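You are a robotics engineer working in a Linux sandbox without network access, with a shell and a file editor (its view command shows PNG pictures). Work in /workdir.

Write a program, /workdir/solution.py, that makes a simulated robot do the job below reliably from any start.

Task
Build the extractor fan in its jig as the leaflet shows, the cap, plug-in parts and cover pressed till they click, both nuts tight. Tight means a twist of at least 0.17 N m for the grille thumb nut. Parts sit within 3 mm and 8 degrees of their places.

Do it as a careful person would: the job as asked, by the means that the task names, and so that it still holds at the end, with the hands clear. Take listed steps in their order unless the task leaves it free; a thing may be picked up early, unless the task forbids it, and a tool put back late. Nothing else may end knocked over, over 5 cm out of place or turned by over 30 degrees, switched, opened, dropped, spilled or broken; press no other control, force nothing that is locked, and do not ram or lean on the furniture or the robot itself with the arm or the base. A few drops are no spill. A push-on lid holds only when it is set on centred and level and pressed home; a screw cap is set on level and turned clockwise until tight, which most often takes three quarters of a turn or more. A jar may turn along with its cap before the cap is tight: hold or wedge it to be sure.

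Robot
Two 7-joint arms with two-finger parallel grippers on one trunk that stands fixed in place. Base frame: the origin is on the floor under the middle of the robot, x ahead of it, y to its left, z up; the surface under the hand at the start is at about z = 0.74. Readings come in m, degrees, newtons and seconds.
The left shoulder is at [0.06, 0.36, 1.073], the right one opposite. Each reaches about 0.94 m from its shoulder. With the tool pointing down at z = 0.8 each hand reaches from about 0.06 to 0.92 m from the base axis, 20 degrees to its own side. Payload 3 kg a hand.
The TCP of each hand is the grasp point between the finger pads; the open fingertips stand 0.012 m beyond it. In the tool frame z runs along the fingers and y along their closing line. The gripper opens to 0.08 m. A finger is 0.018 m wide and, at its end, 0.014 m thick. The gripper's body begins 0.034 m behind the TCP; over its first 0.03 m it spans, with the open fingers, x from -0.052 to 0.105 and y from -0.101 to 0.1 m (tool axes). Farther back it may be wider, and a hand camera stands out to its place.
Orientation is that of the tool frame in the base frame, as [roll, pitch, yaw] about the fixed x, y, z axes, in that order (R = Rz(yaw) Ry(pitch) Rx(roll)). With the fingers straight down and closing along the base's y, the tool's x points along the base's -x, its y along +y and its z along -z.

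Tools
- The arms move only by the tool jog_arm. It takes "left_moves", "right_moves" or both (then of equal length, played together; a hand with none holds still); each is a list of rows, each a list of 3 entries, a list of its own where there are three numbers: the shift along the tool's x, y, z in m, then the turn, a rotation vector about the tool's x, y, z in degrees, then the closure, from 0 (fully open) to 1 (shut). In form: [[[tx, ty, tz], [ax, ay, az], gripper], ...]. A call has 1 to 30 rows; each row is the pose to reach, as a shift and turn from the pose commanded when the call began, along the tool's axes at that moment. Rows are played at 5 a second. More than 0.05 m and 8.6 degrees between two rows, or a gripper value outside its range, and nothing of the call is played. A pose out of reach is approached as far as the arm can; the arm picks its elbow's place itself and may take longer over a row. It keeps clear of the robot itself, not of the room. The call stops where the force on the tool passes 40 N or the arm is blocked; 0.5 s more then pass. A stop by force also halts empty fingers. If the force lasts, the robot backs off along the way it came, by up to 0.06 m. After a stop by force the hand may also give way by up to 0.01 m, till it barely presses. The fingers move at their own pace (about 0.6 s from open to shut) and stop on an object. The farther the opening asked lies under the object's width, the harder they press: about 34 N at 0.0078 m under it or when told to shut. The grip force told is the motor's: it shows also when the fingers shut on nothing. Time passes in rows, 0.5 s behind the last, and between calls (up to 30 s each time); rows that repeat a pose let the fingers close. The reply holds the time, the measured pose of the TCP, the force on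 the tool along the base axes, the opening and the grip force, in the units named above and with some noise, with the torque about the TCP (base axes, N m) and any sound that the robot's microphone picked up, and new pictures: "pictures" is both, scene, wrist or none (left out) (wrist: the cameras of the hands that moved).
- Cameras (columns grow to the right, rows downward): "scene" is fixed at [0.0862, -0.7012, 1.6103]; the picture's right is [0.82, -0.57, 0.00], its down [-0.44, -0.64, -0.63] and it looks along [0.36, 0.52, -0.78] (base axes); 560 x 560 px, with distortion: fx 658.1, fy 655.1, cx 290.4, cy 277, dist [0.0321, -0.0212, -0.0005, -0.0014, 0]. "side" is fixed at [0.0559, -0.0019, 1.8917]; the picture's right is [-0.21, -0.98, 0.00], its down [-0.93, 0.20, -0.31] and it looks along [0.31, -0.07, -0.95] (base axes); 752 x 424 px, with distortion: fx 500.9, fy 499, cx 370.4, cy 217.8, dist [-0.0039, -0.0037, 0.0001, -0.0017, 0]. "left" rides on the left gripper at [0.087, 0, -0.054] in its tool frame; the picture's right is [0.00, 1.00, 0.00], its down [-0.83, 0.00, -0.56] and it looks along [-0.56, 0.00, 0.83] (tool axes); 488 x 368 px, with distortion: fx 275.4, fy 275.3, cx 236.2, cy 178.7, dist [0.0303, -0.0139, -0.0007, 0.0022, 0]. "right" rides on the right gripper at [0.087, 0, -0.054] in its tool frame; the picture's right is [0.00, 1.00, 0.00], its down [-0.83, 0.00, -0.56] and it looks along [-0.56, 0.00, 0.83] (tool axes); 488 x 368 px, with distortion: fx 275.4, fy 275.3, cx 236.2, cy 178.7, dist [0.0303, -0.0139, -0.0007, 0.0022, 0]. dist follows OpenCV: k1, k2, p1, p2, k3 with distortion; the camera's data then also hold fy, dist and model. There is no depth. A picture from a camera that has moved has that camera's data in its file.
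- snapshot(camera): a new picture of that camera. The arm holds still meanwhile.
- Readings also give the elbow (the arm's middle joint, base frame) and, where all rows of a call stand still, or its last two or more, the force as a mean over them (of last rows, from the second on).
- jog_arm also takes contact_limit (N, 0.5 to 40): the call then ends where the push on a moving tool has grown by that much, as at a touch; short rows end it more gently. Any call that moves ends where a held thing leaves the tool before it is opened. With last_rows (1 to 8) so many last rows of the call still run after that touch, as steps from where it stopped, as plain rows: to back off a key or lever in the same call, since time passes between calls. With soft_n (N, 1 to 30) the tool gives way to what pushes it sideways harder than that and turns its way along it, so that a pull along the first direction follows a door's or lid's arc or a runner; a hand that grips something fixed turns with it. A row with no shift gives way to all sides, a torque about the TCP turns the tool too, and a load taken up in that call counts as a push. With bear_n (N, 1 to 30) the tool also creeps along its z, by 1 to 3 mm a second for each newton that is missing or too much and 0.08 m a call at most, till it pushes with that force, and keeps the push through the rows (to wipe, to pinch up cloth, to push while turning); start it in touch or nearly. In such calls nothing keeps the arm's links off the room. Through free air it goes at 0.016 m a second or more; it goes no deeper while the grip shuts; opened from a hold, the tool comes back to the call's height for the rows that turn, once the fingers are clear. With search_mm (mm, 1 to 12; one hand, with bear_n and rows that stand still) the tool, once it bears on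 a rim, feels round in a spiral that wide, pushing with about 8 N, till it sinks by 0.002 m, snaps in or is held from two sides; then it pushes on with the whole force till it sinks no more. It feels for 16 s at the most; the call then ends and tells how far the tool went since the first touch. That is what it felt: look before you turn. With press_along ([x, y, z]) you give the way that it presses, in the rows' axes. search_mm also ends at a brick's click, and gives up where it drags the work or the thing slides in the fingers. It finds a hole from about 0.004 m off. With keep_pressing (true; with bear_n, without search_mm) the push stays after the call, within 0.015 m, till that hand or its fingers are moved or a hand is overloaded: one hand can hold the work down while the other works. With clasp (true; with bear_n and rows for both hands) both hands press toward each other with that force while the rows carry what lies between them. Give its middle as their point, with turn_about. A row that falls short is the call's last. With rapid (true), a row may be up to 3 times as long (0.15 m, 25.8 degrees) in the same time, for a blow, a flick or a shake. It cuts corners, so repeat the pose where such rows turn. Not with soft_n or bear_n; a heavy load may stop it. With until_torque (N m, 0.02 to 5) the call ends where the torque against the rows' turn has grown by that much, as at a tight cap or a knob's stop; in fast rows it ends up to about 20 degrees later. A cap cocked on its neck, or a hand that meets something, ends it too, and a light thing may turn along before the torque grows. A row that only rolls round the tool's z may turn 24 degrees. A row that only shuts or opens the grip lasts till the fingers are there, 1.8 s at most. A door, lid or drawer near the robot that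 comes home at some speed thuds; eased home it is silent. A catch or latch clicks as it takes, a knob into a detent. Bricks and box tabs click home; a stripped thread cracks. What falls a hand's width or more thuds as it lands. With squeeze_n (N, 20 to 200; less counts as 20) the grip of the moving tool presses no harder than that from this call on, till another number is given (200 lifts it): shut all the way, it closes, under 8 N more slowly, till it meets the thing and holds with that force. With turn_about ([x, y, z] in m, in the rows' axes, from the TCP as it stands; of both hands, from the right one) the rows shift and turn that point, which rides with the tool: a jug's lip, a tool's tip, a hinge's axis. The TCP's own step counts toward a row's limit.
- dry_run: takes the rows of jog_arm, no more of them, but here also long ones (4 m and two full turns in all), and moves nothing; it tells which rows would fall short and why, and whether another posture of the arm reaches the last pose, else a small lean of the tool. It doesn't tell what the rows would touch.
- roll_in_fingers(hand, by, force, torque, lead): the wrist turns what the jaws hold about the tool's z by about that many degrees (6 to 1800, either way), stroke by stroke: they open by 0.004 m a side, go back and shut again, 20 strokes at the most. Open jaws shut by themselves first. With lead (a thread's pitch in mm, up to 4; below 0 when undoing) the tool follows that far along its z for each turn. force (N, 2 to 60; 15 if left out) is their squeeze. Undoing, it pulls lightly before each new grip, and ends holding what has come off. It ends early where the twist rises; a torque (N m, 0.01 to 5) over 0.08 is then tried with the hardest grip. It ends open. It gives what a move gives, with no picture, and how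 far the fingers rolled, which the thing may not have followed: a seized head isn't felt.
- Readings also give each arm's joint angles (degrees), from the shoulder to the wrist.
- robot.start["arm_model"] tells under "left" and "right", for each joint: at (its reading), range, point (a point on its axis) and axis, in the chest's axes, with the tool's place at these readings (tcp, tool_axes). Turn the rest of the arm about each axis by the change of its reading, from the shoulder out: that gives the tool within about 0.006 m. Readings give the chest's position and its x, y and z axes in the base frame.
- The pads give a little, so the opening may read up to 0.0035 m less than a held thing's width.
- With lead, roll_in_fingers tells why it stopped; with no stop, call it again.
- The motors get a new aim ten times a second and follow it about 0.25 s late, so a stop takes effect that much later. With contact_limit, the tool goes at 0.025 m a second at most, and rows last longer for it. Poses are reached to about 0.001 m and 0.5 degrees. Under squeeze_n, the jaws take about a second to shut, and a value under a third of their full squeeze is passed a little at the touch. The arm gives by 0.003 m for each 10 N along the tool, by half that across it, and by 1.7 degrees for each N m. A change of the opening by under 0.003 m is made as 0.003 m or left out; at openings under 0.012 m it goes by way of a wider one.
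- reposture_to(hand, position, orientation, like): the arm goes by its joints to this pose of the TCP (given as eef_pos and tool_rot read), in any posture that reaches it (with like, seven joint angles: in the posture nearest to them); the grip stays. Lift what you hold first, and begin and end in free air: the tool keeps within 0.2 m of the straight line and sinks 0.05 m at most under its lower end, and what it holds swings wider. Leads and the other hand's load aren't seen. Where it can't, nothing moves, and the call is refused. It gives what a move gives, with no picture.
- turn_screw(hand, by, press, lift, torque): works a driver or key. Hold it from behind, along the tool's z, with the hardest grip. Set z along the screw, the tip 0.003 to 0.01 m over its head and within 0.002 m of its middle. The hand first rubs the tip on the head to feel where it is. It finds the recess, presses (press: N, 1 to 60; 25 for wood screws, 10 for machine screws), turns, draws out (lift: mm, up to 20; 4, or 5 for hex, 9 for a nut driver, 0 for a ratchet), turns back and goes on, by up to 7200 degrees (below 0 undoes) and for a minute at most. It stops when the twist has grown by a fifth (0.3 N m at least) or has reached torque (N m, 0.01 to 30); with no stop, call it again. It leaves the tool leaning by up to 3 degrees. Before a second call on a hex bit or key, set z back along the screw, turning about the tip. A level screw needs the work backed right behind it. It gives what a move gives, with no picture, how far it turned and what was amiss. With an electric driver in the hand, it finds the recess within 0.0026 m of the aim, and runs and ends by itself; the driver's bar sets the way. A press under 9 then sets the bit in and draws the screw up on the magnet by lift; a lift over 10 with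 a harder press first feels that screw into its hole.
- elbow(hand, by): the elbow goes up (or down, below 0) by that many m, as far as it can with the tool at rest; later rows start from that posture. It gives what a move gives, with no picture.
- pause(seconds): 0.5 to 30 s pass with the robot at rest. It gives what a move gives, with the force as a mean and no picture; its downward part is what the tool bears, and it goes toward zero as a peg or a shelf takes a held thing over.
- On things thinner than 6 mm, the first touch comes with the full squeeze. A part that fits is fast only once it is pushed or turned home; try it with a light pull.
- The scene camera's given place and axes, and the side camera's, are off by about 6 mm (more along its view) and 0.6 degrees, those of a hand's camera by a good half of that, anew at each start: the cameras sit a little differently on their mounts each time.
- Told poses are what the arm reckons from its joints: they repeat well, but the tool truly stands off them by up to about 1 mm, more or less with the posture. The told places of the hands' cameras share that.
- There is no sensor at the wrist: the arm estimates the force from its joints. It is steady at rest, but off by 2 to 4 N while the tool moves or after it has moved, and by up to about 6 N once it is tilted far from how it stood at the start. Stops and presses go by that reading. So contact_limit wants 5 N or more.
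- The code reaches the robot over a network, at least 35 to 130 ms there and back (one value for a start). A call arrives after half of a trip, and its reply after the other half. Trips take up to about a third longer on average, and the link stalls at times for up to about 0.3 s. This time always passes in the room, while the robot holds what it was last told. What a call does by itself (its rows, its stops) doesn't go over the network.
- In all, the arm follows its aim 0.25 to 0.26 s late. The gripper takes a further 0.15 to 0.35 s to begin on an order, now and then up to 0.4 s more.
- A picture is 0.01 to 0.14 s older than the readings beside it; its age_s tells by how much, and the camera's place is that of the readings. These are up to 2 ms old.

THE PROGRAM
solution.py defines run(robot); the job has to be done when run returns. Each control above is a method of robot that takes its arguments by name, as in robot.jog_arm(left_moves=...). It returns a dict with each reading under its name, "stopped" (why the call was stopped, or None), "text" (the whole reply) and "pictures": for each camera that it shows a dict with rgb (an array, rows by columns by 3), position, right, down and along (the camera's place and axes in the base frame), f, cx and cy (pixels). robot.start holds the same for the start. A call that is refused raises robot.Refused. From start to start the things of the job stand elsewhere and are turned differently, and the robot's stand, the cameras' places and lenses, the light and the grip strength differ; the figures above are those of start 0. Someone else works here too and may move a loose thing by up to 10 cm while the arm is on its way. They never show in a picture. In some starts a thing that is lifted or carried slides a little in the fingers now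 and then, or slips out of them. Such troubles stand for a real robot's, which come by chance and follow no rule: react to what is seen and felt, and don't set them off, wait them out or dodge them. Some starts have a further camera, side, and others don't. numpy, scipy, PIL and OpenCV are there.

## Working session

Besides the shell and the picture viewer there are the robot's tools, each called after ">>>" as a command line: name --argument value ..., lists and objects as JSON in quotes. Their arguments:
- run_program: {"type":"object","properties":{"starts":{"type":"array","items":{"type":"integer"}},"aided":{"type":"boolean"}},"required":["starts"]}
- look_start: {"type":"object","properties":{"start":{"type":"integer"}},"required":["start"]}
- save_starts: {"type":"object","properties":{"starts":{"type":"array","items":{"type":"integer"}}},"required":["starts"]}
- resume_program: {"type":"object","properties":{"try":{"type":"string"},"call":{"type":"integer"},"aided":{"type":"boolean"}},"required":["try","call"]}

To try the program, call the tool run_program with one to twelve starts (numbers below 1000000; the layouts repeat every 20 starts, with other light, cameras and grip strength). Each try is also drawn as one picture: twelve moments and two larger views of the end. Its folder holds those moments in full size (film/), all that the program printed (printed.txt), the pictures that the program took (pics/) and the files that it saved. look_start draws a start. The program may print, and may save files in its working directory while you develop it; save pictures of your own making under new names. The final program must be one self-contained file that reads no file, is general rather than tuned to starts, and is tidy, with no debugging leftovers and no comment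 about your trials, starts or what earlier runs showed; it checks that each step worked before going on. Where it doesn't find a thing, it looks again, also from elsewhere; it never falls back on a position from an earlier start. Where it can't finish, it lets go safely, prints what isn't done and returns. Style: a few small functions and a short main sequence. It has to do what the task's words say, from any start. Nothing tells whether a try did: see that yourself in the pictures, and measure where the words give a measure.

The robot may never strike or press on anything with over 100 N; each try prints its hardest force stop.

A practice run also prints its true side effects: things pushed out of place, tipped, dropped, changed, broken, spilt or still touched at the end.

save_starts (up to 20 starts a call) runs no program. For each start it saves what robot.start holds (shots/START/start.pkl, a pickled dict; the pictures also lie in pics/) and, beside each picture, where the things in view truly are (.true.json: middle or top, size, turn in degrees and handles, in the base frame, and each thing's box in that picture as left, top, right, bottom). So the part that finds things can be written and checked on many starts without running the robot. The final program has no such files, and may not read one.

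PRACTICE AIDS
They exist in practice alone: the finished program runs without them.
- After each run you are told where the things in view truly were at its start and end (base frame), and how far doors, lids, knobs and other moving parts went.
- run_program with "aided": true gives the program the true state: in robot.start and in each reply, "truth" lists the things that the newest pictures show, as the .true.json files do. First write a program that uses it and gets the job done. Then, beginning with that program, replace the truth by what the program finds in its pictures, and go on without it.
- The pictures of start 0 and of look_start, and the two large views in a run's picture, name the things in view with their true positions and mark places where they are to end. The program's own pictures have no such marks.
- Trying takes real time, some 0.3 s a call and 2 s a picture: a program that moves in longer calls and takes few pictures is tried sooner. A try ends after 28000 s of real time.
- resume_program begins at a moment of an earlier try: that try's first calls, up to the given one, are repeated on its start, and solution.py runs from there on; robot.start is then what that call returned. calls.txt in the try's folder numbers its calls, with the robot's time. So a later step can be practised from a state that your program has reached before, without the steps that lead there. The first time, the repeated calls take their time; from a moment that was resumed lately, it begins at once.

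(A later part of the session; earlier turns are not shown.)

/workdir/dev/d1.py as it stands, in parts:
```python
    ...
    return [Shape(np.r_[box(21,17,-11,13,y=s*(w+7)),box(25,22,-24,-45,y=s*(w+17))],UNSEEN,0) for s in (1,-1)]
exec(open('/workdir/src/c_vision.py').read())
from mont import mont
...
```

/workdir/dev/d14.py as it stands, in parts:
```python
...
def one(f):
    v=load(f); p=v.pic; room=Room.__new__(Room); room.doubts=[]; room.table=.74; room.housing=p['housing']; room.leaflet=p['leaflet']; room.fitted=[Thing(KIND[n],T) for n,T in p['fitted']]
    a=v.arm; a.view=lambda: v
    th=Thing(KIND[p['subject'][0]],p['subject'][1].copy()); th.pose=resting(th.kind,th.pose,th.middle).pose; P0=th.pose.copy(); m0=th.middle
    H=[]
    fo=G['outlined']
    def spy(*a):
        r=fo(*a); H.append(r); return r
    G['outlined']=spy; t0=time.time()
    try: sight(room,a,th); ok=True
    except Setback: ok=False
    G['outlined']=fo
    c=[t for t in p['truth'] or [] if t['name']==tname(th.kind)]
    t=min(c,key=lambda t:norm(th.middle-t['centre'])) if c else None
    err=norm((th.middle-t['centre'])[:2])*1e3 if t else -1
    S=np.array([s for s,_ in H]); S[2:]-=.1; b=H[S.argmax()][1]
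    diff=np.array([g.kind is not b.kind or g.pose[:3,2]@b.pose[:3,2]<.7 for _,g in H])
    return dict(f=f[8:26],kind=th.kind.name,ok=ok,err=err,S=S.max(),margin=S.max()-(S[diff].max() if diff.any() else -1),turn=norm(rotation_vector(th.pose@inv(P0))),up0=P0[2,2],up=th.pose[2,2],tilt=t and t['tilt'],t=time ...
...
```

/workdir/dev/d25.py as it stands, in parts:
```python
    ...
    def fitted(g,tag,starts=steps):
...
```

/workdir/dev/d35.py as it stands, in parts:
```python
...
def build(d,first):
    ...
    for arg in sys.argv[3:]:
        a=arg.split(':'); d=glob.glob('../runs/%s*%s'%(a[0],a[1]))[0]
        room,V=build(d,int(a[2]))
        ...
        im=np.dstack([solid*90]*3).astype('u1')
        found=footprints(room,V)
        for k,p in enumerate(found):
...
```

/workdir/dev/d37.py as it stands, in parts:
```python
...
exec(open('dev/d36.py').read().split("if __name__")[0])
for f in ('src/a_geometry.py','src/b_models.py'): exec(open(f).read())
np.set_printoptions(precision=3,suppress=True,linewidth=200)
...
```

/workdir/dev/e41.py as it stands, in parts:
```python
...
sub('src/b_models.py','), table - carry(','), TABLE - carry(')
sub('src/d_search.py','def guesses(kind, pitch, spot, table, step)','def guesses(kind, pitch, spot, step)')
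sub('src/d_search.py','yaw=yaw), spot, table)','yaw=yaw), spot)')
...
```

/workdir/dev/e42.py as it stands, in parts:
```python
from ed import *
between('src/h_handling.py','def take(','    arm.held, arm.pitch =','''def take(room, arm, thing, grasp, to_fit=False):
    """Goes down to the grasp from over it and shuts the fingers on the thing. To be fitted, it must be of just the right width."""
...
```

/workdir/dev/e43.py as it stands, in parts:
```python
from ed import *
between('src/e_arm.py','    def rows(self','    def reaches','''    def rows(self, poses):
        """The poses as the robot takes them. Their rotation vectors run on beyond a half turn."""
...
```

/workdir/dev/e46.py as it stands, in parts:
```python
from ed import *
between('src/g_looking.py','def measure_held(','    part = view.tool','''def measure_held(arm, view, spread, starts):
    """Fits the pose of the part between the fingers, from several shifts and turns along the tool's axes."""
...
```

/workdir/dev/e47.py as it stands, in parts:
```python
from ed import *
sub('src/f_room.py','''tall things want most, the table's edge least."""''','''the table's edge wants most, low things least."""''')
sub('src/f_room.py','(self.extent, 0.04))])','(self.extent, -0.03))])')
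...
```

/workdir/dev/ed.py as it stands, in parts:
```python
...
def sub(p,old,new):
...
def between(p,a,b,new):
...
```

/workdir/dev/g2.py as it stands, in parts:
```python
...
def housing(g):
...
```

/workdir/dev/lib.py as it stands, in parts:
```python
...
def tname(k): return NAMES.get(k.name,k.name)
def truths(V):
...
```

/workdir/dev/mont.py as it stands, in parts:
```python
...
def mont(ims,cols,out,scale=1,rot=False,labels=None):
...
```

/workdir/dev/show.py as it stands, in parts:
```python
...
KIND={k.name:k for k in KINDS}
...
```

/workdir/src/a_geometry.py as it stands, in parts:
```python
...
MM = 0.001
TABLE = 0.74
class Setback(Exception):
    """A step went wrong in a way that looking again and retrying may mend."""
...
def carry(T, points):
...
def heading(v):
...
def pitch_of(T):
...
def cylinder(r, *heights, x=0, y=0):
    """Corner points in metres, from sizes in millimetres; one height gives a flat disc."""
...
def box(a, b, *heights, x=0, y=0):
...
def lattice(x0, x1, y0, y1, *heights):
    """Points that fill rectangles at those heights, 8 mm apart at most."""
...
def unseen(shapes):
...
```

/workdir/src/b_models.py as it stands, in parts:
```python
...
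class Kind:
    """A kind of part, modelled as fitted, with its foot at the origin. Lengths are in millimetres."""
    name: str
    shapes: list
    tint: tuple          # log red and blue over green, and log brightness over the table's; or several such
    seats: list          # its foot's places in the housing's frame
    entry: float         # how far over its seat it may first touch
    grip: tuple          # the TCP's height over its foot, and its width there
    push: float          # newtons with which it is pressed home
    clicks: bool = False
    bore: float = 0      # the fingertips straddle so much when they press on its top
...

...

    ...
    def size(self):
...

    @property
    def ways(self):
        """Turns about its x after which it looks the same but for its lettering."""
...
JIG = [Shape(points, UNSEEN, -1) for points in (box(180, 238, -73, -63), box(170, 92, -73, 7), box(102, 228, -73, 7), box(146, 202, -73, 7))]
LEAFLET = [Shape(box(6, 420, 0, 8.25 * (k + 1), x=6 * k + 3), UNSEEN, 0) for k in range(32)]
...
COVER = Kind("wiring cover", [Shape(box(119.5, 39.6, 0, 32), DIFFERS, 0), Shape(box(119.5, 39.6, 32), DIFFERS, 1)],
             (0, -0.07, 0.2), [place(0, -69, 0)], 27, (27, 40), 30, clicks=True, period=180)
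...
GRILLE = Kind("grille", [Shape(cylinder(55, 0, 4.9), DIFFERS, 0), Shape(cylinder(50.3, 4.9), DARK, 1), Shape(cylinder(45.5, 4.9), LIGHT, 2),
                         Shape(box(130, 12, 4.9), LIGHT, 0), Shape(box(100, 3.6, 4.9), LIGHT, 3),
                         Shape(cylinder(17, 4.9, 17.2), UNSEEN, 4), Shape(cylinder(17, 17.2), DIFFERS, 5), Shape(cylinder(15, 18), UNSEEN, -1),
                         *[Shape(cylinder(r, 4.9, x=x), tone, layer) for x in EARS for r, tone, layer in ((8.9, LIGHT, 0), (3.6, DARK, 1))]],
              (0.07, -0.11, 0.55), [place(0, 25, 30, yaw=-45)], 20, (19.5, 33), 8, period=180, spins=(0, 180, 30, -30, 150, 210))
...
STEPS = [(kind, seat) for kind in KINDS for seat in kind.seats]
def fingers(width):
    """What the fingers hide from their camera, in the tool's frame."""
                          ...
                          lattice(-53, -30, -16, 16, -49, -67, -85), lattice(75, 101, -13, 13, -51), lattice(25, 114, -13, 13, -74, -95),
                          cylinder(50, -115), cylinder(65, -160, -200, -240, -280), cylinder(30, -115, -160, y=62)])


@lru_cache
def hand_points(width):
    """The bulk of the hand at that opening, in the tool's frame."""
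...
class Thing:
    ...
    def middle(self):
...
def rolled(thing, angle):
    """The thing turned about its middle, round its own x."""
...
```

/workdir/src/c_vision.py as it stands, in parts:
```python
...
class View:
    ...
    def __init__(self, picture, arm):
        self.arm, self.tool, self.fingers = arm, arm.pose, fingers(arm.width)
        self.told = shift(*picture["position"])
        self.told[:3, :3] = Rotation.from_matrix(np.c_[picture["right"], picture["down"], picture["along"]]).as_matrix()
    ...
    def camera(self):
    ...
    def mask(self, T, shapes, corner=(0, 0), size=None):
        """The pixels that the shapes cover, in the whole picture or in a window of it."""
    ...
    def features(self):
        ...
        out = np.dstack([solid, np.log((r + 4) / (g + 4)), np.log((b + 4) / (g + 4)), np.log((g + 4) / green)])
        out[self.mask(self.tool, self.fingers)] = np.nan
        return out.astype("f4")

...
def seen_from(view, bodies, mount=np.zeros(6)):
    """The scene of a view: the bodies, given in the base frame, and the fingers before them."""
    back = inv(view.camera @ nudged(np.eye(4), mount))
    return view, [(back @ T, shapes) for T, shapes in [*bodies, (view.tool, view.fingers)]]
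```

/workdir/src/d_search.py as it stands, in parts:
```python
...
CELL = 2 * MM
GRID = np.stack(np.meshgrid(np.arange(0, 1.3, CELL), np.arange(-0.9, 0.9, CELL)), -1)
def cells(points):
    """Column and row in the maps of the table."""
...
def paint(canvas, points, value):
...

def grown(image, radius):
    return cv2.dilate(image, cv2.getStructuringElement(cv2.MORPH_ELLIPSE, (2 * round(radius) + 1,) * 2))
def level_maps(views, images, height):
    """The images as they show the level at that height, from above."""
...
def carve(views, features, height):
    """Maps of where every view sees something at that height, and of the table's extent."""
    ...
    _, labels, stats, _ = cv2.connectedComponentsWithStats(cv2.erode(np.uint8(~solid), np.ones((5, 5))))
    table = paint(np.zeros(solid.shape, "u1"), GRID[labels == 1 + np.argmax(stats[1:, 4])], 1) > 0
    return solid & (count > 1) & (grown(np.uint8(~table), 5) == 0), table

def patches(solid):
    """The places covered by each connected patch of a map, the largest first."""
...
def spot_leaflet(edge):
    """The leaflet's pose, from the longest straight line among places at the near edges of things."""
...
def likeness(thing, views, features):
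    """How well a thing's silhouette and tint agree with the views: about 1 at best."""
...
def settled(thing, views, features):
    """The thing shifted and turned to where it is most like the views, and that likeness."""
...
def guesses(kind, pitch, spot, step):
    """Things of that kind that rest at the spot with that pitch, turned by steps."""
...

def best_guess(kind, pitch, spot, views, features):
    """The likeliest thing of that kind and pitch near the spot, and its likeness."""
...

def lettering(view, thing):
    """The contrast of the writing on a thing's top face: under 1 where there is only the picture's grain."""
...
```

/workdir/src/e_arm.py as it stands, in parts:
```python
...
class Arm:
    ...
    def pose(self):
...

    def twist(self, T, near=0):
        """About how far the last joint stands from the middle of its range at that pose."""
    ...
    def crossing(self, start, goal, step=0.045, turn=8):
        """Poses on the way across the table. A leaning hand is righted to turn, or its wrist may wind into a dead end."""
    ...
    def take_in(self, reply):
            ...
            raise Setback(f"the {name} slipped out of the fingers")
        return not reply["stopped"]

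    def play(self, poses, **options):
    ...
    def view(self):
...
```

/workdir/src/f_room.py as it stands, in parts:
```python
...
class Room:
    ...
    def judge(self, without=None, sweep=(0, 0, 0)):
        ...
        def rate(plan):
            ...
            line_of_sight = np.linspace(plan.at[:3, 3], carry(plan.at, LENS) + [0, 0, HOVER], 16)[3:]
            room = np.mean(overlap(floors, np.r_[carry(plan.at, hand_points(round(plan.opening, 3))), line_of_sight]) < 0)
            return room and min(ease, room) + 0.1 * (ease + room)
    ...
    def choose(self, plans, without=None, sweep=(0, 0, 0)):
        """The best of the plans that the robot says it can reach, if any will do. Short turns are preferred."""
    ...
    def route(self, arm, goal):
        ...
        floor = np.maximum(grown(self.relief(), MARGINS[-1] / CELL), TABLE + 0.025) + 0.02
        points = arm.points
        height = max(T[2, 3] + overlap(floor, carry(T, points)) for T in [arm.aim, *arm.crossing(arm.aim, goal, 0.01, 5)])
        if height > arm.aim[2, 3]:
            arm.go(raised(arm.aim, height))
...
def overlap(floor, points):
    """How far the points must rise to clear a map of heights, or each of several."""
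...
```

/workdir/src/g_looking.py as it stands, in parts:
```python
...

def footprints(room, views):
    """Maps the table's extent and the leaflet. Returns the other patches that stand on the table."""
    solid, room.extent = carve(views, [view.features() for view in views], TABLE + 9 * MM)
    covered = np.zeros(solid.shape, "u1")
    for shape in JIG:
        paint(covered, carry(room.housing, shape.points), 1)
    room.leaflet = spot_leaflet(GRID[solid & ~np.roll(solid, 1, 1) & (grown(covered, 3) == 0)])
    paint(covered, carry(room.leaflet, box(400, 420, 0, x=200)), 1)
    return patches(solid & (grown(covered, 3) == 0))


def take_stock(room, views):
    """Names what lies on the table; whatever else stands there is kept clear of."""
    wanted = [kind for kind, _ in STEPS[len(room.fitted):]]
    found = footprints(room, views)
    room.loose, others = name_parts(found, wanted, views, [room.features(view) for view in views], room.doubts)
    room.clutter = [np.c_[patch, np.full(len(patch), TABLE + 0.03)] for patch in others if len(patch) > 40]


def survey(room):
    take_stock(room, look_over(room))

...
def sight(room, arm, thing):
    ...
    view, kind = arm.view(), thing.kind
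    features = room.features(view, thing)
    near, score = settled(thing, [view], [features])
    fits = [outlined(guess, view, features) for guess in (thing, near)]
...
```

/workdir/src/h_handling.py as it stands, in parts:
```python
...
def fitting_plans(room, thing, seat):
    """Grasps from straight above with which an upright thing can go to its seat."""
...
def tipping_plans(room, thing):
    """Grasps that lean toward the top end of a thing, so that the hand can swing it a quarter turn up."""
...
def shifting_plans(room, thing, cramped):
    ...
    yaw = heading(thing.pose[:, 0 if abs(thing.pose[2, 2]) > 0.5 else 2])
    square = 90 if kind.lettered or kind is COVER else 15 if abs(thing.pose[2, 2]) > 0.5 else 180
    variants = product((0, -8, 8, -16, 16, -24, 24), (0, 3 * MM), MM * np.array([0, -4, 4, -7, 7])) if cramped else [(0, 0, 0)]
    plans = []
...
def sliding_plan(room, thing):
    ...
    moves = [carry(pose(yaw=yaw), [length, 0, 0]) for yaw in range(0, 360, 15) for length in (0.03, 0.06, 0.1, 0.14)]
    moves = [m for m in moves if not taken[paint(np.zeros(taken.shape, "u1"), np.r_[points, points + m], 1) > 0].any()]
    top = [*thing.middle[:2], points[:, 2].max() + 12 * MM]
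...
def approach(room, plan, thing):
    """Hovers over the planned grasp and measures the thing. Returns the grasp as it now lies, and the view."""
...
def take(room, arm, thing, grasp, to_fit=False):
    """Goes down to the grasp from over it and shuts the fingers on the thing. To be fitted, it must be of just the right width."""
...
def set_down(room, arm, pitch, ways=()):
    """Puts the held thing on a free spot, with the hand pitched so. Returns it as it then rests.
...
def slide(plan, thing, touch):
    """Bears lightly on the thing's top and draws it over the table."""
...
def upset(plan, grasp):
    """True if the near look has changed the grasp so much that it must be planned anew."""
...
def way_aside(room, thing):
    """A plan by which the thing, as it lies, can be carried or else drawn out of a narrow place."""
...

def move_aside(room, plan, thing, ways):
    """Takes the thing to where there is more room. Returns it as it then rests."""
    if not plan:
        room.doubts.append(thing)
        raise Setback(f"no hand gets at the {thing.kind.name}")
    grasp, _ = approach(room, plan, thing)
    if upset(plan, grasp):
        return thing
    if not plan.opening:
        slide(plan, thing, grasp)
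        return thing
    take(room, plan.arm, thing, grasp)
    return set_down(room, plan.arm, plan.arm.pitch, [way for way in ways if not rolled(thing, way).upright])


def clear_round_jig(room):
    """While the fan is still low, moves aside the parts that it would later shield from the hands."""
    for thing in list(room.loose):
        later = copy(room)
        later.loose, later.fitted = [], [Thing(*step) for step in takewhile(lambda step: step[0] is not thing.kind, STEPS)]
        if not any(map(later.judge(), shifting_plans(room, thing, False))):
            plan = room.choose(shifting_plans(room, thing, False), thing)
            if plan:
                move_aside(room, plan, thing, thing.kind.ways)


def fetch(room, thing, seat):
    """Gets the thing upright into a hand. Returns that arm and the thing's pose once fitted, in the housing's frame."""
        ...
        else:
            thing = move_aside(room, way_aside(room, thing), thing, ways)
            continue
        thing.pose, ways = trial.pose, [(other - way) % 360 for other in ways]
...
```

```bash
cd /workdir/dev && cat > e40.py <<'E'
from ed import *
sub('src/b_models.py','''cylinder(30, -115, -160, y=62)])
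''','''cylinder(30, -115, -160, y=62)])
WRIST = np.array([p for p in lattice(0, 155, -155, 155, -165) if norm(p[:2]) < 0.155])  # its underside, with x toward the shoulder
''')
between('src/e_arm.py','''    @property
    def points(self):''','''    def twist(''','''    def bulk(self, T, opening):
        """Points of the hand and the wrist at that pose and opening."""
        wrist = pose(yaw=heading(carry(inv(T), self.shoulder)))
        return carry(T, np.r_[hand_points(round(opening, 3)), carry(wrist, WRIST)])

''')
sub('src/e_arm.py','''        return not reply["stopped"]
''','''        return not reply["stopped"] and "leant on" not in reply["text"]
''')
sub('src/f_room.py','''np.r_[carry(plan.at, hand_points(round(plan.opening, 3))), line_of_sight]''','''np.r_[plan.arm.bulk(plan.at, plan.opening), line_of_sight]''')
sub('src/f_room.py','''        points = arm.points
        height = max(T[2, 3] + overlap(floor, carry(T, points)) for T in [arm.aim, *arm.crossing(arm.aim, goal, 0.01, 5)])
''','''        load = carry(arm.held.pose, arm.held.kind.points) if arm.held else np.zeros((0, 3))
        height = max(T[2, 3] + overlap(floor, np.r_[arm.bulk(T, max(arm.width, arm.opening)), carry(T, load)])
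                     for T in [arm.aim, *arm.crossing(arm.aim, goal, 0.01, 5)])
''')
between('src/d_search.py','def best_guess(','def lettering(','''def best_guess(kind, pitch, spots, views, features):
    """The likeliest thing of that kind and pitch near one of the spots, and its likeness."""
    things = [thing for spot in spots for thing in guesses(kind, pitch, spot, 5 if kind in (GRILLE, COVER) else 15)]
    score, thing = max(((likeness(thing, views, features), thing) for thing in things), key=lambda r: r[0])
    return settled(thing, views, features) if score > 0.15 else (thing, score)


def name_parts(found, wanted, views, features, doubts, thorough):
    """Matches the patches to the wanted kinds. A kind counts for less at a place where it is among the doubts.

    A thorough search takes weaker matches, and looks all over patches that may have run together.
    """
    things, scores = {}, np.zeros((len(found), len(wanted)))
    for (k, patch), kind in product(enumerate(found), set(wanted)):
        columns = [other is kind for other in wanted]
        spots = [patch.mean(0), *patch[thorough & ~(cells(patch).round() % 4).any(1)]]
        for rank, pitch in enumerate(kind.rests[:2]):
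            fill = len(patch) * CELL ** 2 / np.prod(np.ptp(carry(pose(pitch=pitch), kind.points), axis=0)[:2])
            if fill > 0.2 and (thorough or fill < 2.5):
                thing, score = best_guess(kind, pitch, spots, views, features)
                trust = 0.5 ** sum(doubt.kind is kind and norm(doubt.middle - thing.middle) < 0.02 for doubt in doubts)
                score = trust * (score - 0.3 - rank * (0.05 if kind.lettered else 0.12))
                if score > max(scores[k, columns].max(), 0 if thorough else 0.15):
                    things[k, kind], scores[k, columns] = thing, score
    return [things[k, wanted[n]] for k, n in zip(*linear_sum_assignment(-scores ** 2)) if scores[k, n]]


''')
sub('src/d_search.py','''def grown(image, radius):''','''def cover(points, margin=0):
    """A map of the places under a convex solid, and so many cells round it."""
    return grown(paint(np.zeros(GRID.shape[:2], "u1"), points, 1), margin) > 0


def grown(image, radius):''')
sub('src/d_search.py','''    table = paint(np.zeros(solid.shape, "u1"), GRID[labels == 1 + np.argmax(stats[1:, 4])], 1) > 0
''','''    table = cover(GRID[labels == 1 + np.argmax(stats[1:, 4])])
''')
between('src/g_looking.py','def footprints(','def survey(','''def footprints(room, views):
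    """Maps the table's extent and the leaflet. Returns a map of what else stands on the table."""
    solid, room.extent = carve(views, [view.features() for view in views], TABLE + 9 * MM)
    jig = cover(carry(room.housing, JIG[0].points), 3)
    room.leaflet = spot_leaflet(GRID[solid & ~np.roll(solid, 1, 1) & ~jig])
    return solid & ~jig & ~cover(carry(room.leaflet, box(400, 420, 0, x=200)), 3)


def take_stock(room, views):
    """Names what lies on the table; whatever else stands there is kept clear of."""
    solid, features = footprints(room, views), [room.features(view) for view in views]
    room.loose, wanted = [], [kind for kind, _ in STEPS[len(room.fitted):]]
    for thorough in (False, True):
        for thing in name_parts(patches(solid), wanted, views, features, room.doubts, thorough):
            room.loose.append(thing)
            wanted.remove(thing.kind)
            solid &= ~cover(carry(thing.pose, thing.kind.points), 4)
    room.clutter = [np.c_[patch, np.full(len(patch), TABLE + 0.03)] for patch in patches(solid) if len(patch) > 40]


''')
sub('src/h_handling.py','''    square = 90 if kind.lettered or kind is COVER else 15 if abs(thing.pose[2, 2]) > 0.5 else 180
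''','''    square = 90 if kind.lettered or kind is COVER or abs(thing.pose[2, 2]) < 0.5 else 15
''')
sub('src/h_handling.py','''taken[paint(np.zeros(taken.shape, "u1"), np.r_[points, points + m], 1) > 0].any()''','''taken[cover(np.r_[points, points + m])].any()''')
between('src/h_handling.py','def move_aside(','def clear_round_jig(','''def move_aside(room, plan, thing, ways):
    """Takes the thing to where there is more room. Returns it as it then rests."""
    grasp, _ = approach(room, plan, thing)
    if upset(plan, grasp):
        return thing
    if not plan.opening:
        slide(plan, thing, grasp)
        return thing
    take(room, plan.arm, thing, grasp)
    return set_down(room, plan.arm, plan.arm.pitch, [way for way in ways if not rolled(thing, way).upright])


def make_room(room, thing, ways):
    """Moves the thing aside or, if no hand gets at it, one of its neighbours. Returns it as it then rests."""
    near = [other for other in room.loose if norm(other.middle - thing.middle) < 0.1 + other.kind.size[0] / 2]
    for other in sorted(near, key=lambda other: norm(other.middle - thing.middle)):
        plan = way_aside(room, other)
        if plan and other is thing:
            return move_aside(room, plan, thing, ways)
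        if plan:
            move_aside(room, plan, other, other.kind.ways)
            return thing
    room.doubts.append(thing)
    raise Setback(f"no hand gets at the {thing.kind.name}")


''')
sub('src/h_handling.py','''            thing = move_aside(room, way_aside(room, thing), thing, ways)
''','''            thing = make_room(room, thing, ways)
''')
E
python e40.py && cat ed.py && cd .. && grep -n "\.points\b" src/*.py | grep -v "kind.points\|shape.points"; ls -d runs/0{2,3}?_start* | sed -E 's/_start.*//' | uniq -c
```

```text
import os
os.chdir('/workdir')
def sub(p,old,new):
    s=open(p).read(); assert old in s,(p,old); open(p,'w').write(s.replace(old,new))
def between(p,a,b,new):
    s=open(p).read(); i=s.index(a); j=s.index(b,i) if b else len(s); open(p,'w').write(s[:i]+new+s[j:])
src/b_models.py:28:        return np.ptp(self.points, axis=0)
src/g_looking.py:39:    jig = cover(carry(room.housing, JIG[0].points), 3)
      1 runs/020
      1 runs/021
      1 runs/022
      2 runs/023
      4 runs/024
     10 runs/025
     10 runs/026
      8 runs/027
      8 runs/028
      1 runs/029
     12 runs/030
     12 runs/031
```

```bash
cd /workdir && sed -i -E 's/\bfootprints\(/map_table(/g; s/([^a-z_"])cover\(/\1footprint(/g' src/*.py && grep -n "footprint(\|map_table(" src/*.py | cut -c1-150; cd dev; sed -i 's/found=footprints(room,V)/found=patches(map_table(room,V))/' d35.py; cat > d38.py <<'E'
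# all surveys of runs: take_stock vs truth
from d35 import *
import multiprocessing as mp
cv2.setNumThreads(1)
def check(room,T):
    out=[]
    for th in room.loose:
        C=[t for t in T if t['name']==tname(th.kind)]
        if not C: out.append('!!%s ghost %s'%(th.kind.name,th.middle[:2].round(2))); continue
        c=min(C,key=lambda t:norm(th.middle[:2]-t['centre'][:2])); err=norm(th.middle[:2]-c['centre'][:2])*1e3
        if err>4 or th.upright!=(c['tilt']<20) and not th.kind.lettered: out.append('!!%s err %.0f up %d tilt %d'%(th.kind.name,err,th.upright,c['tilt']))
    miss=len(STEPS)-len(room.fitted)-len(room.loose)
    if miss: out.append('MISSING %d'%miss)
    cl=[(*c.mean(0)[:2].round(2).tolist(),len(c)) for c in room.clutter if carry(inv(room.leaflet),c.mean(0))[0]<0]
    if cl: out.append('clutter %s'%cl)
    return out
def one(a):
    d,first=a; t0=time.time(); room,V=build(d,first); G=take_stock.__globals__; second=[]; np0=G['name_parts']
    def spy(*a):
        r=np0(*a)
        if a[-1]: second.extend(t.kind.name for t in r)
        return r
    G['name_parts']=spy
    take_stock(room,V); G['name_parts']=np0
    out=check(room,truths(V))+(['2nd %s'%second] if second else [])
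    return out and '%s:%d %.0fs %s'%(d[8:],first,time.time()-t0,out)
if __name__=='__main__':
    J=[]
    for r in sys.argv[1:]:
        for d in sorted(glob.glob('../runs/%s_start*'%r)):
            N=[int(f.split('/v')[-1][:3]) for f in sorted(glob.glob(d+'/v*_look_over.pkl'))]
            J+=[(d,n) for n in N[::12][:7] if all(n+k in N for k in range(12))]
    print(len(J))
    with mp.Pool(2) as p:
        for r in p.imap(one,J):
            if r: print(r,flush=True)
E
time OMP_NUM_THREADS=1 timeout 570 python d38.py 030 031
```

```text
src/d_search.py:24:def footprint(points, margin=0):
src/d_search.py:63:    table = footprint(GRID[labels == 1 + np.argmax(stats[1:, 4])])
src/g_looking.py:36:def map_table(room, views):
src/g_looking.py:39:    jig = footprint(carry(room.housing, JIG[0].points), 3)
src/g_looking.py:41:    return solid & ~jig & ~footprint(carry(room.leaflet, box(400, 420, 0, x=200)), 3)
src/g_looking.py:46:    solid, features = map_table(room, views), [room.features(view) for view in views]
src/g_looking.py:52:            solid &= ~footprint(carry(thing.pose, thing.kind.points), 4)
src/g_looking.py:65:    map_table(room, views)
src/h_handling.py:58:    moves = [m for m in moves if not taken[footprint(np.r_[points, points + m])].any()]
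60
030_start139:49 15s ['!!wiring cover err 554 up 1 tilt 0', 'MISSING 1', 'clutter [(0.71, -0.17, 1539)]']
030_start139:61 8s ['MISSING 1']
030_start139:73 15s ['!!wiring cover err 559 up 1 tilt 0', 'MISSING 1', 'clutter [(0.71, -0.17, 1519)]']
030_start139:85 9s ['MISSING 1']
030_start139:97 16s ['!!wiring cover err 553 up 1 tilt 0', 'MISSING 1', 'clutter [(0.71, -0.17, 1554)]']
030_start141:1 14s ['clutter [(0.7, -0.0, 351)]']
030_start146:1 14s ['clutter [(0.81, -0.27, 45)]']
030_start147:1 13s ['!!motor err 5 up 1 tilt 0']
031_start148:1 12s ['clutter [(0.6, 0.05, 124)]']
031_start149:92 8s ['!!capacitor err 2 up 1 tilt 90']
031_start152:1 13s ['clutter [(0.65, -0.02, 105)]', "2nd ['shaft cap']"]
031_start152:26 13s ['clutter [(0.65, -0.03, 138)]', "2nd ['shaft cap']"]
031_start152:44 13s ['clutter [(0.65, -0.03, 121)]', "2nd ['shaft cap']"]
031_start152:56 10s ['clutter [(0.65, -0.02, 135)]', "2nd ['shaft cap']"]
031_start152:68 12s ["2nd ['shaft cap']"]
031_start152:80 11s ['clutter [(0.65, -0.03, 121)]', "2nd ['shaft cap']"]
031_start152:92 13s ['clutter [(0.65, -0.03, 111)]', "2nd ['shaft cap']"]
real	5m36.832s
user	10m54.265s
sys	0m3.824s
```

```bash
cd /workdir/dev && grep STOCK ../runs/030_start139/log.txt | cut -c1-330 | sed -n 3,5p; cat > d39.py <<'E'
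from d35 import *
a=sys.argv[1].split(':'); d=glob.glob('../runs/%s*%s'%(a[0],a[1]))[0]
room,V=build(d,int(a[2])); G=take_stock.__globals__; bg=G['best_guess']
def spy(kind,pitch,spots,v,f):
    t,s=bg(kind,pitch,spots,v,f)
    if kind.name==sys.argv[2] or s>0.45 and len(sys.argv)>3: print(kind.name,pitch,len(spots),t.middle[:2].round(3),round(s,2))
    return t,s
G['best_guess']=spy; take_stock(room,V)
print([(t.kind.name,t.middle[:2].round(3).tolist()) for t in room.loose]); print(room.leaflet[:3,3],room.housing[:3,3])
solid,ext=carve(V,[v.features() for v in V],TABLE+9*MM); im=np.dstack([solid*90+ext*40]*3).astype('u1')
for k,p in enumerate(patches(map_table(room,V))):
    c=cells(p).round().astype(int); im[c[:,1],c[:,0]]=np.random.RandomState(k).randint(120,255,3)
mont([im],1,'v/a.png',1,True,['map'])
E
OMP_NUM_THREADS=1 python d39.py 030:139:49 "wiring cover"
```

```text
 454.0 STOCK 9 clutter [[0.71, -0.17]] [('grille', 0.807, 0.382, 1), ('wiring cover', 1.019, 0.283, 1), ('terminal block', 0.582, -0.136, 0), ('timer module', 0.576, -0.329, 0), ('thumb nut', 0.595, -0.391, 1), ('thumb nut', 0.503, -0.284, 1), ('capacitor', 0.526, -0.193, 1), ('spacer', 0.809, -0.079, 1), ('spacer', 0.51, -0.12,
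 523.5 STOCK 9 clutter [] [('grille', 0.808, 0.382, 1), ('wiring cover', 0.707, -0.174, 1), ('terminal block', 0.582, -0.135, 0), ('timer module', 0.577, -0.329, 0), ('thumb nut', 0.503, -0.283, 1), ('thumb nut', 0.595, -0.391, 1), ('spacer', 0.808, -0.079, 1), ('capacitor', 0.527, -0.192, 1), ('spacer', 0.511, -0.118, 1)]
 594.0 STOCK 9 clutter [[0.71, -0.17]] [('grille', 0.808, 0.382, 1), ('wiring cover', 1.036, 0.278, 1), ('terminal block', 0.582, -0.135, 0), ('timer module', 0.577, -0.329, 0), ('thumb nut', 0.595, -0.391, 1), ('thumb nut', 0.504, -0.284, 1), ('spacer', 0.808, -0.079, 1), ('capacitor', 0.527, -0.193, 1), ('spacer', 0.51, -0.12,
wiring cover 0 1 [0.79 0.37] 0.38
wiring cover 0 1 [ 0.71 -0.17] 0.73
wiring cover 0 1 [1.02 0.28] 0.79
[('grille', [0.807, 0.381]), ('wiring cover', [1.019, 0.283]), ('terminal block', [0.582, -0.136]), ('timer module', [0.576, -0.329]), ('thumb nut', [0.595, -0.391]), ('thumb nut', [0.503, -0.284]), ('capacitor', [0.526, -0.193]), ('spacer', [0.809, -0.079]), ('spacer', [0.51, -0.12])]
[0.88 0.06 0.74] [0.64 0.05 0.81]
```

View /workdir/dev/v/a.png

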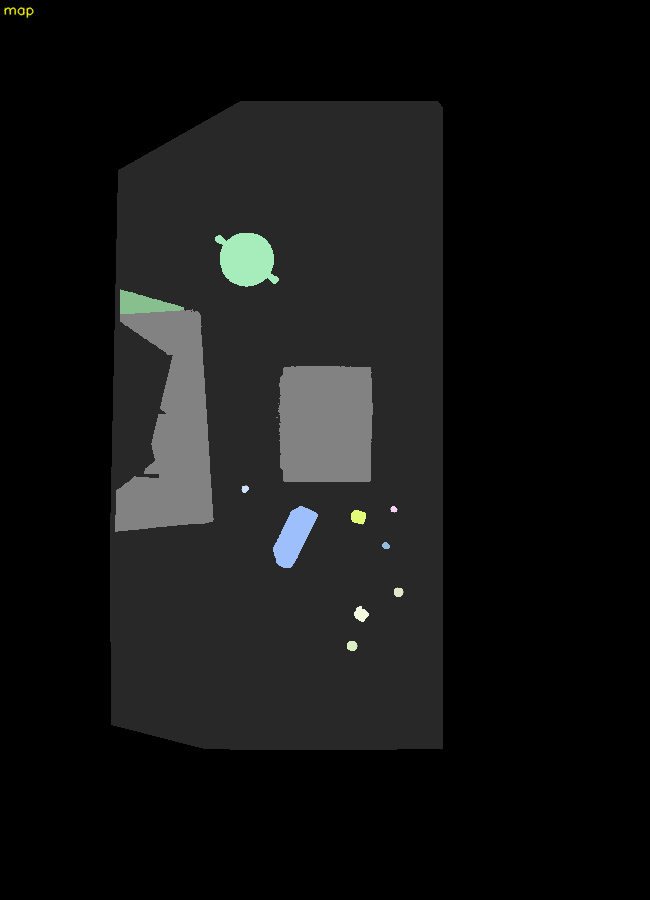

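```bash
cd /workdir/dev && cat > e41.py <<'E'
from ed import *
sub('src/g_looking.py','''    return solid & ~jig & ~footprint(carry(room.leaflet, box(400, 420, 0, x=200)), 3)
''','''    hidden = level_maps(views, [grown(np.float32(view.mask(room.leaflet, LEAFLET)), 7) for view in views], TABLE + 9 * MM)
    return solid & ~jig & ((hidden == 0).sum(0) > 1)
''')
E
python e41.py; sed -i 's/ if carry(inv(room.leaflet),c.mean(0))\[0\]<0\]/]/' d38.py; time OMP_NUM_THREADS=1 timeout 578 python d38.py 030 031
```

```text
60
030_start139:49 8s ['MISSING 1']
030_start139:61 7s ['MISSING 1']
030_start139:73 8s ['MISSING 1']
030_start139:85 8s ['MISSING 1']
030_start139:97 8s ['MISSING 1']
030_start141:1 13s ['clutter [(0.7, -0.0, 351)]']
030_start146:1 13s ['clutter [(0.81, -0.27, 45)]']
030_start147:1 12s ['!!motor err 5 up 1 tilt 0']
031_start148:1 12s ['clutter [(0.6, 0.05, 124)]']
031_start149:92 8s ['!!capacitor err 2 up 1 tilt 90']
031_start152:1 13s ['clutter [(0.65, -0.02, 105)]', "2nd ['shaft cap']"]
031_start152:26 12s ['clutter [(0.65, -0.03, 138)]', "2nd ['shaft cap']"]
031_start152:44 12s ['clutter [(0.65, -0.03, 121)]', "2nd ['shaft cap']"]
031_start152:56 10s ['clutter [(0.65, -0.02, 135)]', "2nd ['shaft cap']"]
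031_start152:68 12s ["2nd ['shaft cap']"]
031_start152:80 11s ['clutter [(0.65, -0.03, 121)]', "2nd ['shaft cap']"]
031_start152:92 11s ['clutter [(0.65, -0.03, 111)]', "2nd ['shaft cap']"]
real	5m3.354s
user	9m50.340s
sys	0m3.886s
```

```bash
cd /workdir/dev && cat > d40.py <<'E'
# planner on surveys: d40.py run:start:first ...   (or run -> first surveys of all its starts); with and without the wrist
from d35 import *
import multiprocessing as mp
cv2.setNumThreads(1)
Arm.reaches=lambda s,g:True; Room.make_way=lambda s,a:None; Room.park=lambda s,a:None
G=take_stock.__globals__
def desc(p): return p and '%s p%.0f %s'%('b%.2f'%(p.bonus+abs(pitch_of(p.at))/600) if p.opening else 'SLIDE %s'%((p.then[0]-p.at)[:2,3]*1e3).round(),pitch_of(p.at),p.arm.side[0])
def plan(room):
    room=copy(room); room.loose=list(room.loose); room.fitted=list(room.fitted); out=[]
    def fake(room,plan,th,ways): out.append('MOVE %s %s'%(th.kind.name.split()[-1],desc(plan))); room.loose.remove(th); return th
    G['move_aside']=fake
    if not room.fitted: clear_round_jig(room); out.append('|')
    for kind,seat in STEPS[len(room.fitted):]:
        th=[t for t in room.loose if t.kind is kind]
        if th:
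            th=th[0]
            for k in range(4):
                if th not in room.loose: break
                if th.upright: r=[room.choose(fitting_plans(room,th,seat),th)]
                else: r=[room.choose(tipping_plans(room,rolled(th,w)),th) for w in kind.ways[::max(1,len(kind.ways)//2)]]
                if all(r): room.loose.remove(th); break
                try: make_room(room,th,kind.ways)
                except Setback as e: out.append('!!!%s'%e); room.loose.remove(th)
        room.fitted.append(Thing(kind,seat))
    return out
def one(a):
    d,first=a; room,V=build(d,first); take_stock(room,V); W=G['WRIST']
    a=plan(room); G['WRIST']=W[:0]; b=plan(room); G['WRIST']=W
    return '%s:%d %s'%(d[8:],first,', '.join(a))+('' if a==b else '\n      was '+', '.join(b))
if __name__=='__main__':
    J=[]
    for r in sys.argv[1:]:
        a=r.split(':')
        J+=[(d,1) for d in sorted(glob.glob('../runs/%s_start*'%r))] if len(a)==1 else [(glob.glob('../runs/%s*%s'%(a[0],a[1]))[0],int(a[2]))]
    with mp.Pool(2) as p:
        for r in p.imap(one,J): print(r,flush=True)
E
ls ../runs/031_start149 | grep look_over | awk 'NR%12==1' | tr '\n' ' '; time OMP_NUM_THREADS=1 timeout 578 python d40.py 031:149:147 031:149:159 030 031
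```

```text
v001_look_over.pkl v030_look_over.pkl v055_look_over.pkl v074_look_over.pkl v092_look_over.pkl v108_look_over.pkl v147_look_over.pkl v159_look_over.pkl v172_look_over.pkl v185_look_over.pkl v198_look_over.pkl v210_look_over.pkl v223_look_over.pkl v235_look_over.pkl v247_look_over.pkl 031_start149:147 MOVE capacitor b-0.20 p30 r
031_start149:159 MOVE capacitor b0.00 p-20 r
030_start136:1 MOVE nut b-0.00 p20 r, |, MOVE sensor b0.00 p-0 r, MOVE block b-0.00 p-10 r
030_start137:1 |, MOVE sensor b-0.00 p20 r, MOVE module b0.00 p-0 r, MOVE block b0.00 p-0 r
030_start138:1 |, MOVE module b0.00 p-20 r, MOVE block b0.00 p-0 r
030_start139:1 |, MOVE block b0.00 p-0 r, MOVE spacer b-0.00 p20 r
030_start140:1 |, MOVE sensor b-0.16 p-30 l, MOVE module b0.00 p10 r, MOVE spacer b0.00 p-20 r
030_start141:1 |, MOVE sensor b0.00 p-0 r, MOVE block b0.00 p45 r, MOVE cover SLIDE [26. 97.] p-0 l, MOVE nut b0.00 p-30 r
030_start142:1 |, MOVE sensor b0.00 p-0 l, MOVE module b0.00 p-0 l, MOVE block b0.00 p30 r, MOVE nut b0.00 p-30 r
030_start143:1 |, MOVE impeller b0.00 p45 l, MOVE sensor b0.00 p-0 l, MOVE module b0.00 p-0 l, MOVE block b-0.30 p20 l, MOVE nut b-0.00 p20 l
      was |, MOVE impeller b0.00 p45 l, MOVE sensor b0.00 p-0 l, MOVE module b0.00 p-0 l, MOVE block b-0.30 p20 l, MOVE nut b-0.00 p20 r
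030_start144:1 |, MOVE sensor b0.00 p-0 r, MOVE block b0.00 p-0 r
030_start145:1 |, MOVE module b-0.24 p30 r
030_start146:1 |, MOVE sensor b0.00 p-0 l, MOVE block b0.00 p30 r
030_start147:1 |, MOVE module b0.00 p10 r, MOVE block b0.00 p10 l
031_start148:1 |, MOVE cap b0.00 p-20 l, MOVE block b0.00 p30 r, MOVE cover b-0.08 p45 r
031_start149:1 |, MOVE cap b-0.00 p20 r, MOVE sensor b0.00 p-0 r, MOVE module b0.00 p-20 r, MOVE block b0.00 p-0 r, MOVE capacitor b0.00 p-20 r
031_start150:1 |, MOVE sensor b0.00 p-0 l, MOVE module b-0.00 p-10 r, MOVE nut b0.00 p30 r
031_start151:1 |, MOVE sensor b-0.24 p-30 r, MOVE module b0.00 p10 l, MOVE block b-0.00 p-10 r
031_start152:1 |, MOVE cap b-0.00 p20 r, MOVE sensor b-0.00 p20 l, MOVE module b-0.00 p-10 r, MOVE block b0.00 p-0 r, MOVE nut b0.00 p-20 r
031_start153:1 MOVE nut b-0.00 p20 r, |, MOVE sensor b0.00 p-0 r, MOVE module b0.00 p-0 r, MOVE block b-0.00 p20 l
031_start154:1 |, MOVE sensor b-0.00 p20 l, MOVE module b-0.00 p20 l, MOVE nut b0.00 p-30 r, MOVE nut b0.00 p-30 r
031_start155:1 |, MOVE sensor b0.00 p-0 r, MOVE block b0.00 p30 l, MOVE capacitor b-0.00 p20 r
031_start156:1 MOVE nut b-0.00 p20 r, |, MOVE sensor b0.00 p-0 r, MOVE block b-0.00 p-10 r
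031_start157:1 |, MOVE sensor b-0.00 p20 r, MOVE module b0.00 p-0 r, MOVE block b0.00 p-0 r
031_start158:1 |, MOVE module b0.00 p-20 r, MOVE block b0.00 p-0 r
031_start159:1 |, MOVE block b0.00 p-0 r, MOVE spacer b-0.00 p20 r
real	3m3.083s
user	5m55.201s
sys	0m1.985s
```

```bash
cd /workdir/dev && cat d14.py && cat > e42.py <<'E'
from ed import *
sub('src/c_vision.py','''        self.arm, self.tool, self.fingers = arm, arm.pose, fingers(arm.width)
''','''        self.arm, self.tool = arm, arm.pose
        self.screens = [(arm.pose, fingers(arm.width))]  # bodies that stand before what is looked at
''')
sub('src/c_vision.py','''        out[self.mask(self.tool, self.fingers)] = np.nan
''','''        for body in self.screens:
            out[self.mask(*body)] = np.nan
''')
sub('src/c_vision.py','''and the fingers before them."""''','''and the screens before them."""''')
sub('src/c_vision.py','''[*bodies, (view.tool, view.fingers)]''','''[*bodies, *view.screens]''')
sub('src/g_looking.py','''    features = room.features(view, thing)
''','''    nearest_first = sorted(room.loose, key=lambda other: norm(other.middle - view.camera[:3, 3]))
    view.screens += [(other.pose, unseen(other.kind.shapes)) for other in nearest_first[:nearest_first.index(thing)]]
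    features = room.features(view, thing)
''')
sub('dev/show.py','''        th=Thing(KIND[p['subject'][0]],p['subject'][1].copy())
''','''        th=Thing(KIND[p['subject'][0]],p['subject'][1].copy()); room.loose=[t for t in room.loose if norm(t.middle-th.middle)>1e-3]+[th]
''')
E
python e42.py; grep -n "\.fingers" ../src/*.py *.py | head
```

```text
from show import *
import multiprocessing as mp, lib
cv2.setNumThreads(1)
G=sight.__globals__
def one(f):
    v=load(f); p=v.pic; room=Room.__new__(Room); room.doubts=[]; room.table=.74; room.housing=p['housing']; room.leaflet=p['leaflet']; room.fitted=[Thing(KIND[n],T) for n,T in p['fitted']]
    a=v.arm; a.view=lambda: v
    th=Thing(KIND[p['subject'][0]],p['subject'][1].copy()); th.pose=resting(th.kind,th.pose,th.middle).pose; P0=th.pose.copy(); m0=th.middle
    H=[]
    fo=G['outlined']
    def spy(*a):
        r=fo(*a); H.append(r); return r
    G['outlined']=spy; t0=time.time()
    try: sight(room,a,th); ok=True
    except Setback: ok=False
    G['outlined']=fo
    c=[t for t in p['truth'] or [] if t['name']==tname(th.kind)]
    t=min(c,key=lambda t:norm(th.middle-t['centre'])) if c else None
    err=norm((th.middle-t['centre'])[:2])*1e3 if t else -1
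    S=np.array([s for s,_ in H]); S[2:]-=.1; b=H[S.argmax()][1]
    diff=np.array([g.kind is not b.kind or g.pose[:3,2]@b.pose[:3,2]<.7 for _,g in H])
    return dict(f=f[8:26],kind=th.kind.name,ok=ok,err=err,S=S.max(),margin=S.max()-(S[diff].max() if diff.any() else -1),turn=norm(rotation_vector(th.pose@inv(P0))),up0=P0[2,2],up=th.pose[2,2],tilt=t and t['tilt'],t=time.time()-t0,bk=b.kind.name,lettered=th.kind.lettered)
if __name__=='__main__':
    fs=[f for a in sys.argv[1:] for f in sorted(glob.glob('../runs/%s*/v*sight.pkl'%a))]
    with mp.Pool(2) as p: R=p.map(one,fs)
    pickle.dump(R,open('v/sights.pkl','wb'))
    for r in R:
        wrong=r['tilt'] is not None and not r['lettered'] and r['kind']!='spacer' and abs(np.cos(np.radians(r['tilt']))-r['up'])>.5
        if not r['ok'] or r['err']>3 or r['S']<.35 or r['turn']>15 or (r['margin']<.08 and r['kind']!='spacer') or wrong:
            print(r['f'][:3]+r['f'][9:],r['kind'][:7],'' if r['ok'] else 'NO '+r['bk'][:7],'err %.1f S %.2f m %.2f turn %.0f'%(r['err'],r['S'],r['margin'],r['turn']),'up %.0f>%.0f'%(r['up0'],r['up']),r['tilt'],'WRONG'*bool(wrong))
    print(len(R),np.mean([r['t'] for r in R]),max(r['t'] for r in R))
e42.py:2:sub('src/c_vision.py','''        self.arm, self.tool, self.fingers = arm, arm.pose, fingers(arm.width)
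e42.py:6:sub('src/c_vision.py','''        out[self.mask(self.tool, self.fingers)] = np.nan
e42.py:11:sub('src/c_vision.py','''[*bodies, (view.tool, view.fingers)]''','''[*bodies, *view.screens]''')
```

```bash
cd /workdir/dev && sed -i "s/    H=\[\]/    H=[]; room.loose=[t for t in (Thing(KIND[n],T) for n,T in p['loose']) if norm(t.middle-th.middle)>3e-3]+[th]/" d14.py && time OMP_NUM_THREADS=1 timeout 578 python d14.py 030 031
```

```text
030139/v034_ damp se NO damp se err 69.2 S -0.46 m 0.15 turn 0 up 0>0 90 
030140/v036_ damp se  err 0.8 S 0.69 m 0.55 turn 163 up 0>0 90 
030140/v045_ timer m  err 0.6 S 0.43 m 0.47 turn 90 up 0>0 90 
030140/v050_ timer m  err 1.2 S 0.27 m 0.16 turn 1 up 1>1 0 
030140/v053_ termina NO termina err 49.6 S -0.44 m 0.05 turn 0 up 0>0 90 
030141/v045_ termina  err 1.9 S 0.61 m 0.02 turn 177 up -0>0 90 
030141/v047_ termina  err 2.2 S 0.25 m 1.25 turn 0 up -0>-0 90 
030141/v050_ termina  err 0.3 S 0.32 m 1.32 turn 1 up -0>-0 90 
030141/v074_ thumb n  err 1.2 S 0.25 m 0.39 turn 0 up 1>1 0 
030142/v025_ motor NO motor err 94.8 S -1.11 m 0.01 turn 0 up 1>1 0 
030142/v060_ termina  err 0.6 S 0.64 m 0.21 turn 90 up 0>0 90 
030142/v061_ termina  err 0.7 S 0.74 m 0.38 turn 90 up 0>0 90 
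030142/v065_ termina  err 1.0 S 0.75 m 0.36 turn 89 up -0>0 90 
030143/v062_ termina  err 0.6 S 0.63 m 0.30 turn 89 up -0>0 90 
030143/v071_ wiring  NO wiring  err 93.4 S -1.03 m -0.03 turn 0 up 1>1 0 
030144/v051_ damp se NO damp se err 77.9 S -0.58 m 0.00 turn 0 up -0>-0 90 
030144/v075_ termina  err 1.7 S 0.61 m 0.28 turn 92 up 0>0 90 
030145/v040_ timer m  err 1.0 S 0.57 m 0.10 turn 123 up 0>0 90 
030145/v042_ timer m  err 0.6 S 0.49 m 0.07 turn 0 up -0>-0 90 
030145/v051_ termina  err 2.0 S 0.49 m 0.07 turn 1 up -0>-0 90 
030146/v049_ termina  err 3.2 S 0.95 m 1.95 turn 2 up 0>0 90 
030146/v050_ termina  err 0.9 S 0.73 m 0.00 turn 90 up -0>0 90 
030146/v054_ termina  err 3.1 S 0.41 m 1.41 turn 0 up -0>-0 90 
030146/v060_ capacit  err 2.4 S 0.32 m 0.12 turn 0 up 1>1 0 
030147/v094_ capacit  err 1.0 S 0.69 m 0.47 turn 179 up 0>0 90 
031148/v046_ termina  err 1.2 S 0.49 m 0.13 turn 92 up 0>0 90 
031148/v048_ termina  err 0.7 S 0.45 m 0.26 turn 92 up 0>0 90 
031149/v137_ termina  err 0.9 S 0.27 m 1.27 turn 1 up 0>0 90 
031149/v141_ termina  err 0.8 S 0.72 m 0.36 turn 91 up -0>0 90 
031149/v171_ capacit  err 0.2 S 0.32 m 0.36 turn 167 up 1>0 90 
031149/v184_ capacit  err 1.5 S 0.14 m 0.03 turn 162 up 1>0 90 
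031149/v197_ capacit  err 8.6 S 0.08 m 0.09 turn 169 up 1>0 90 
031149/v222_ capacit  err 0.4 S 0.41 m 0.15 turn 165 up 1>0 90 
031149/v259_ capacit  err 0.9 S 0.27 m 0.21 turn 163 up 1>0 90 
031150/v025_ motor NO motor err 95.3 S -1.12 m 0.00 turn 0 up 1>1 0 
031150/v062_ termina  err 0.2 S 0.74 m 0.38 turn 90 up -0>0 90 
031151/v060_ termina  err 0.6 S 1.02 m 0.38 turn 91 up 0>0 90 
031151/v063_ termina  err 1.9 S 0.33 m 1.33 turn 1 up 0>0 90 
031151/v065_ termina NO termina err 82.6 S -0.56 m 0.28 turn 0 up -0>-0 90 
031152/v025_ motor NO motor err 61.1 S -0.75 m 0.27 turn 0 up 1>1 0 
031153/v030_ impelle NO impelle err 97.8 S -0.74 m 0.26 turn 0 up 1>1 0 
031153/v067_ termina  err 2.6 S 0.34 m 1.34 turn 0 up -0>-0 90 
031154/v043_ timer m  err 1.2 S 0.55 m 0.01 turn 89 up -0>0 90 
031154/v046_ timer m  err 0.4 S 0.19 m 0.33 turn 1 up -0>-0 90 
031154/v048_ timer m  err 2.0 S -0.02 m 0.23 turn 0 up 1>1 0 
031154/v066_ timer m  err 3.4 S 0.54 m 1.54 turn 1 up -0>-0 90 
031154/v067_ timer m  err 1.6 S 0.36 m 0.00 turn 90 up -0>0 90 
031154/v083_ wiring  NO wiring  err 78.8 S -0.95 m 0.05 turn 0 up 1>1 0 
031155/v041_ timer m NO timer m err 53.5 S -0.22 m 0.24 turn 0 up 0>0 90 
031155/v066_ termina  err 3.8 S 1.30 m 2.30 turn 0 up -0>-0 90 
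031156/v044_ timer m  err 1.4 S 0.31 m 1.31 turn 1 up 0>0 90 
031156/v056_ termina  err 0.3 S 0.77 m 0.37 turn 90 up 0>0 90 
031159/v059_ termina  err 1.4 S 0.32 m 1.32 turn 0 up -0>-0 90 
539 0.8328807150499277 2.9756081104278564
real	3m49.334s
user	7m26.235s
sys	0m1.340s
```

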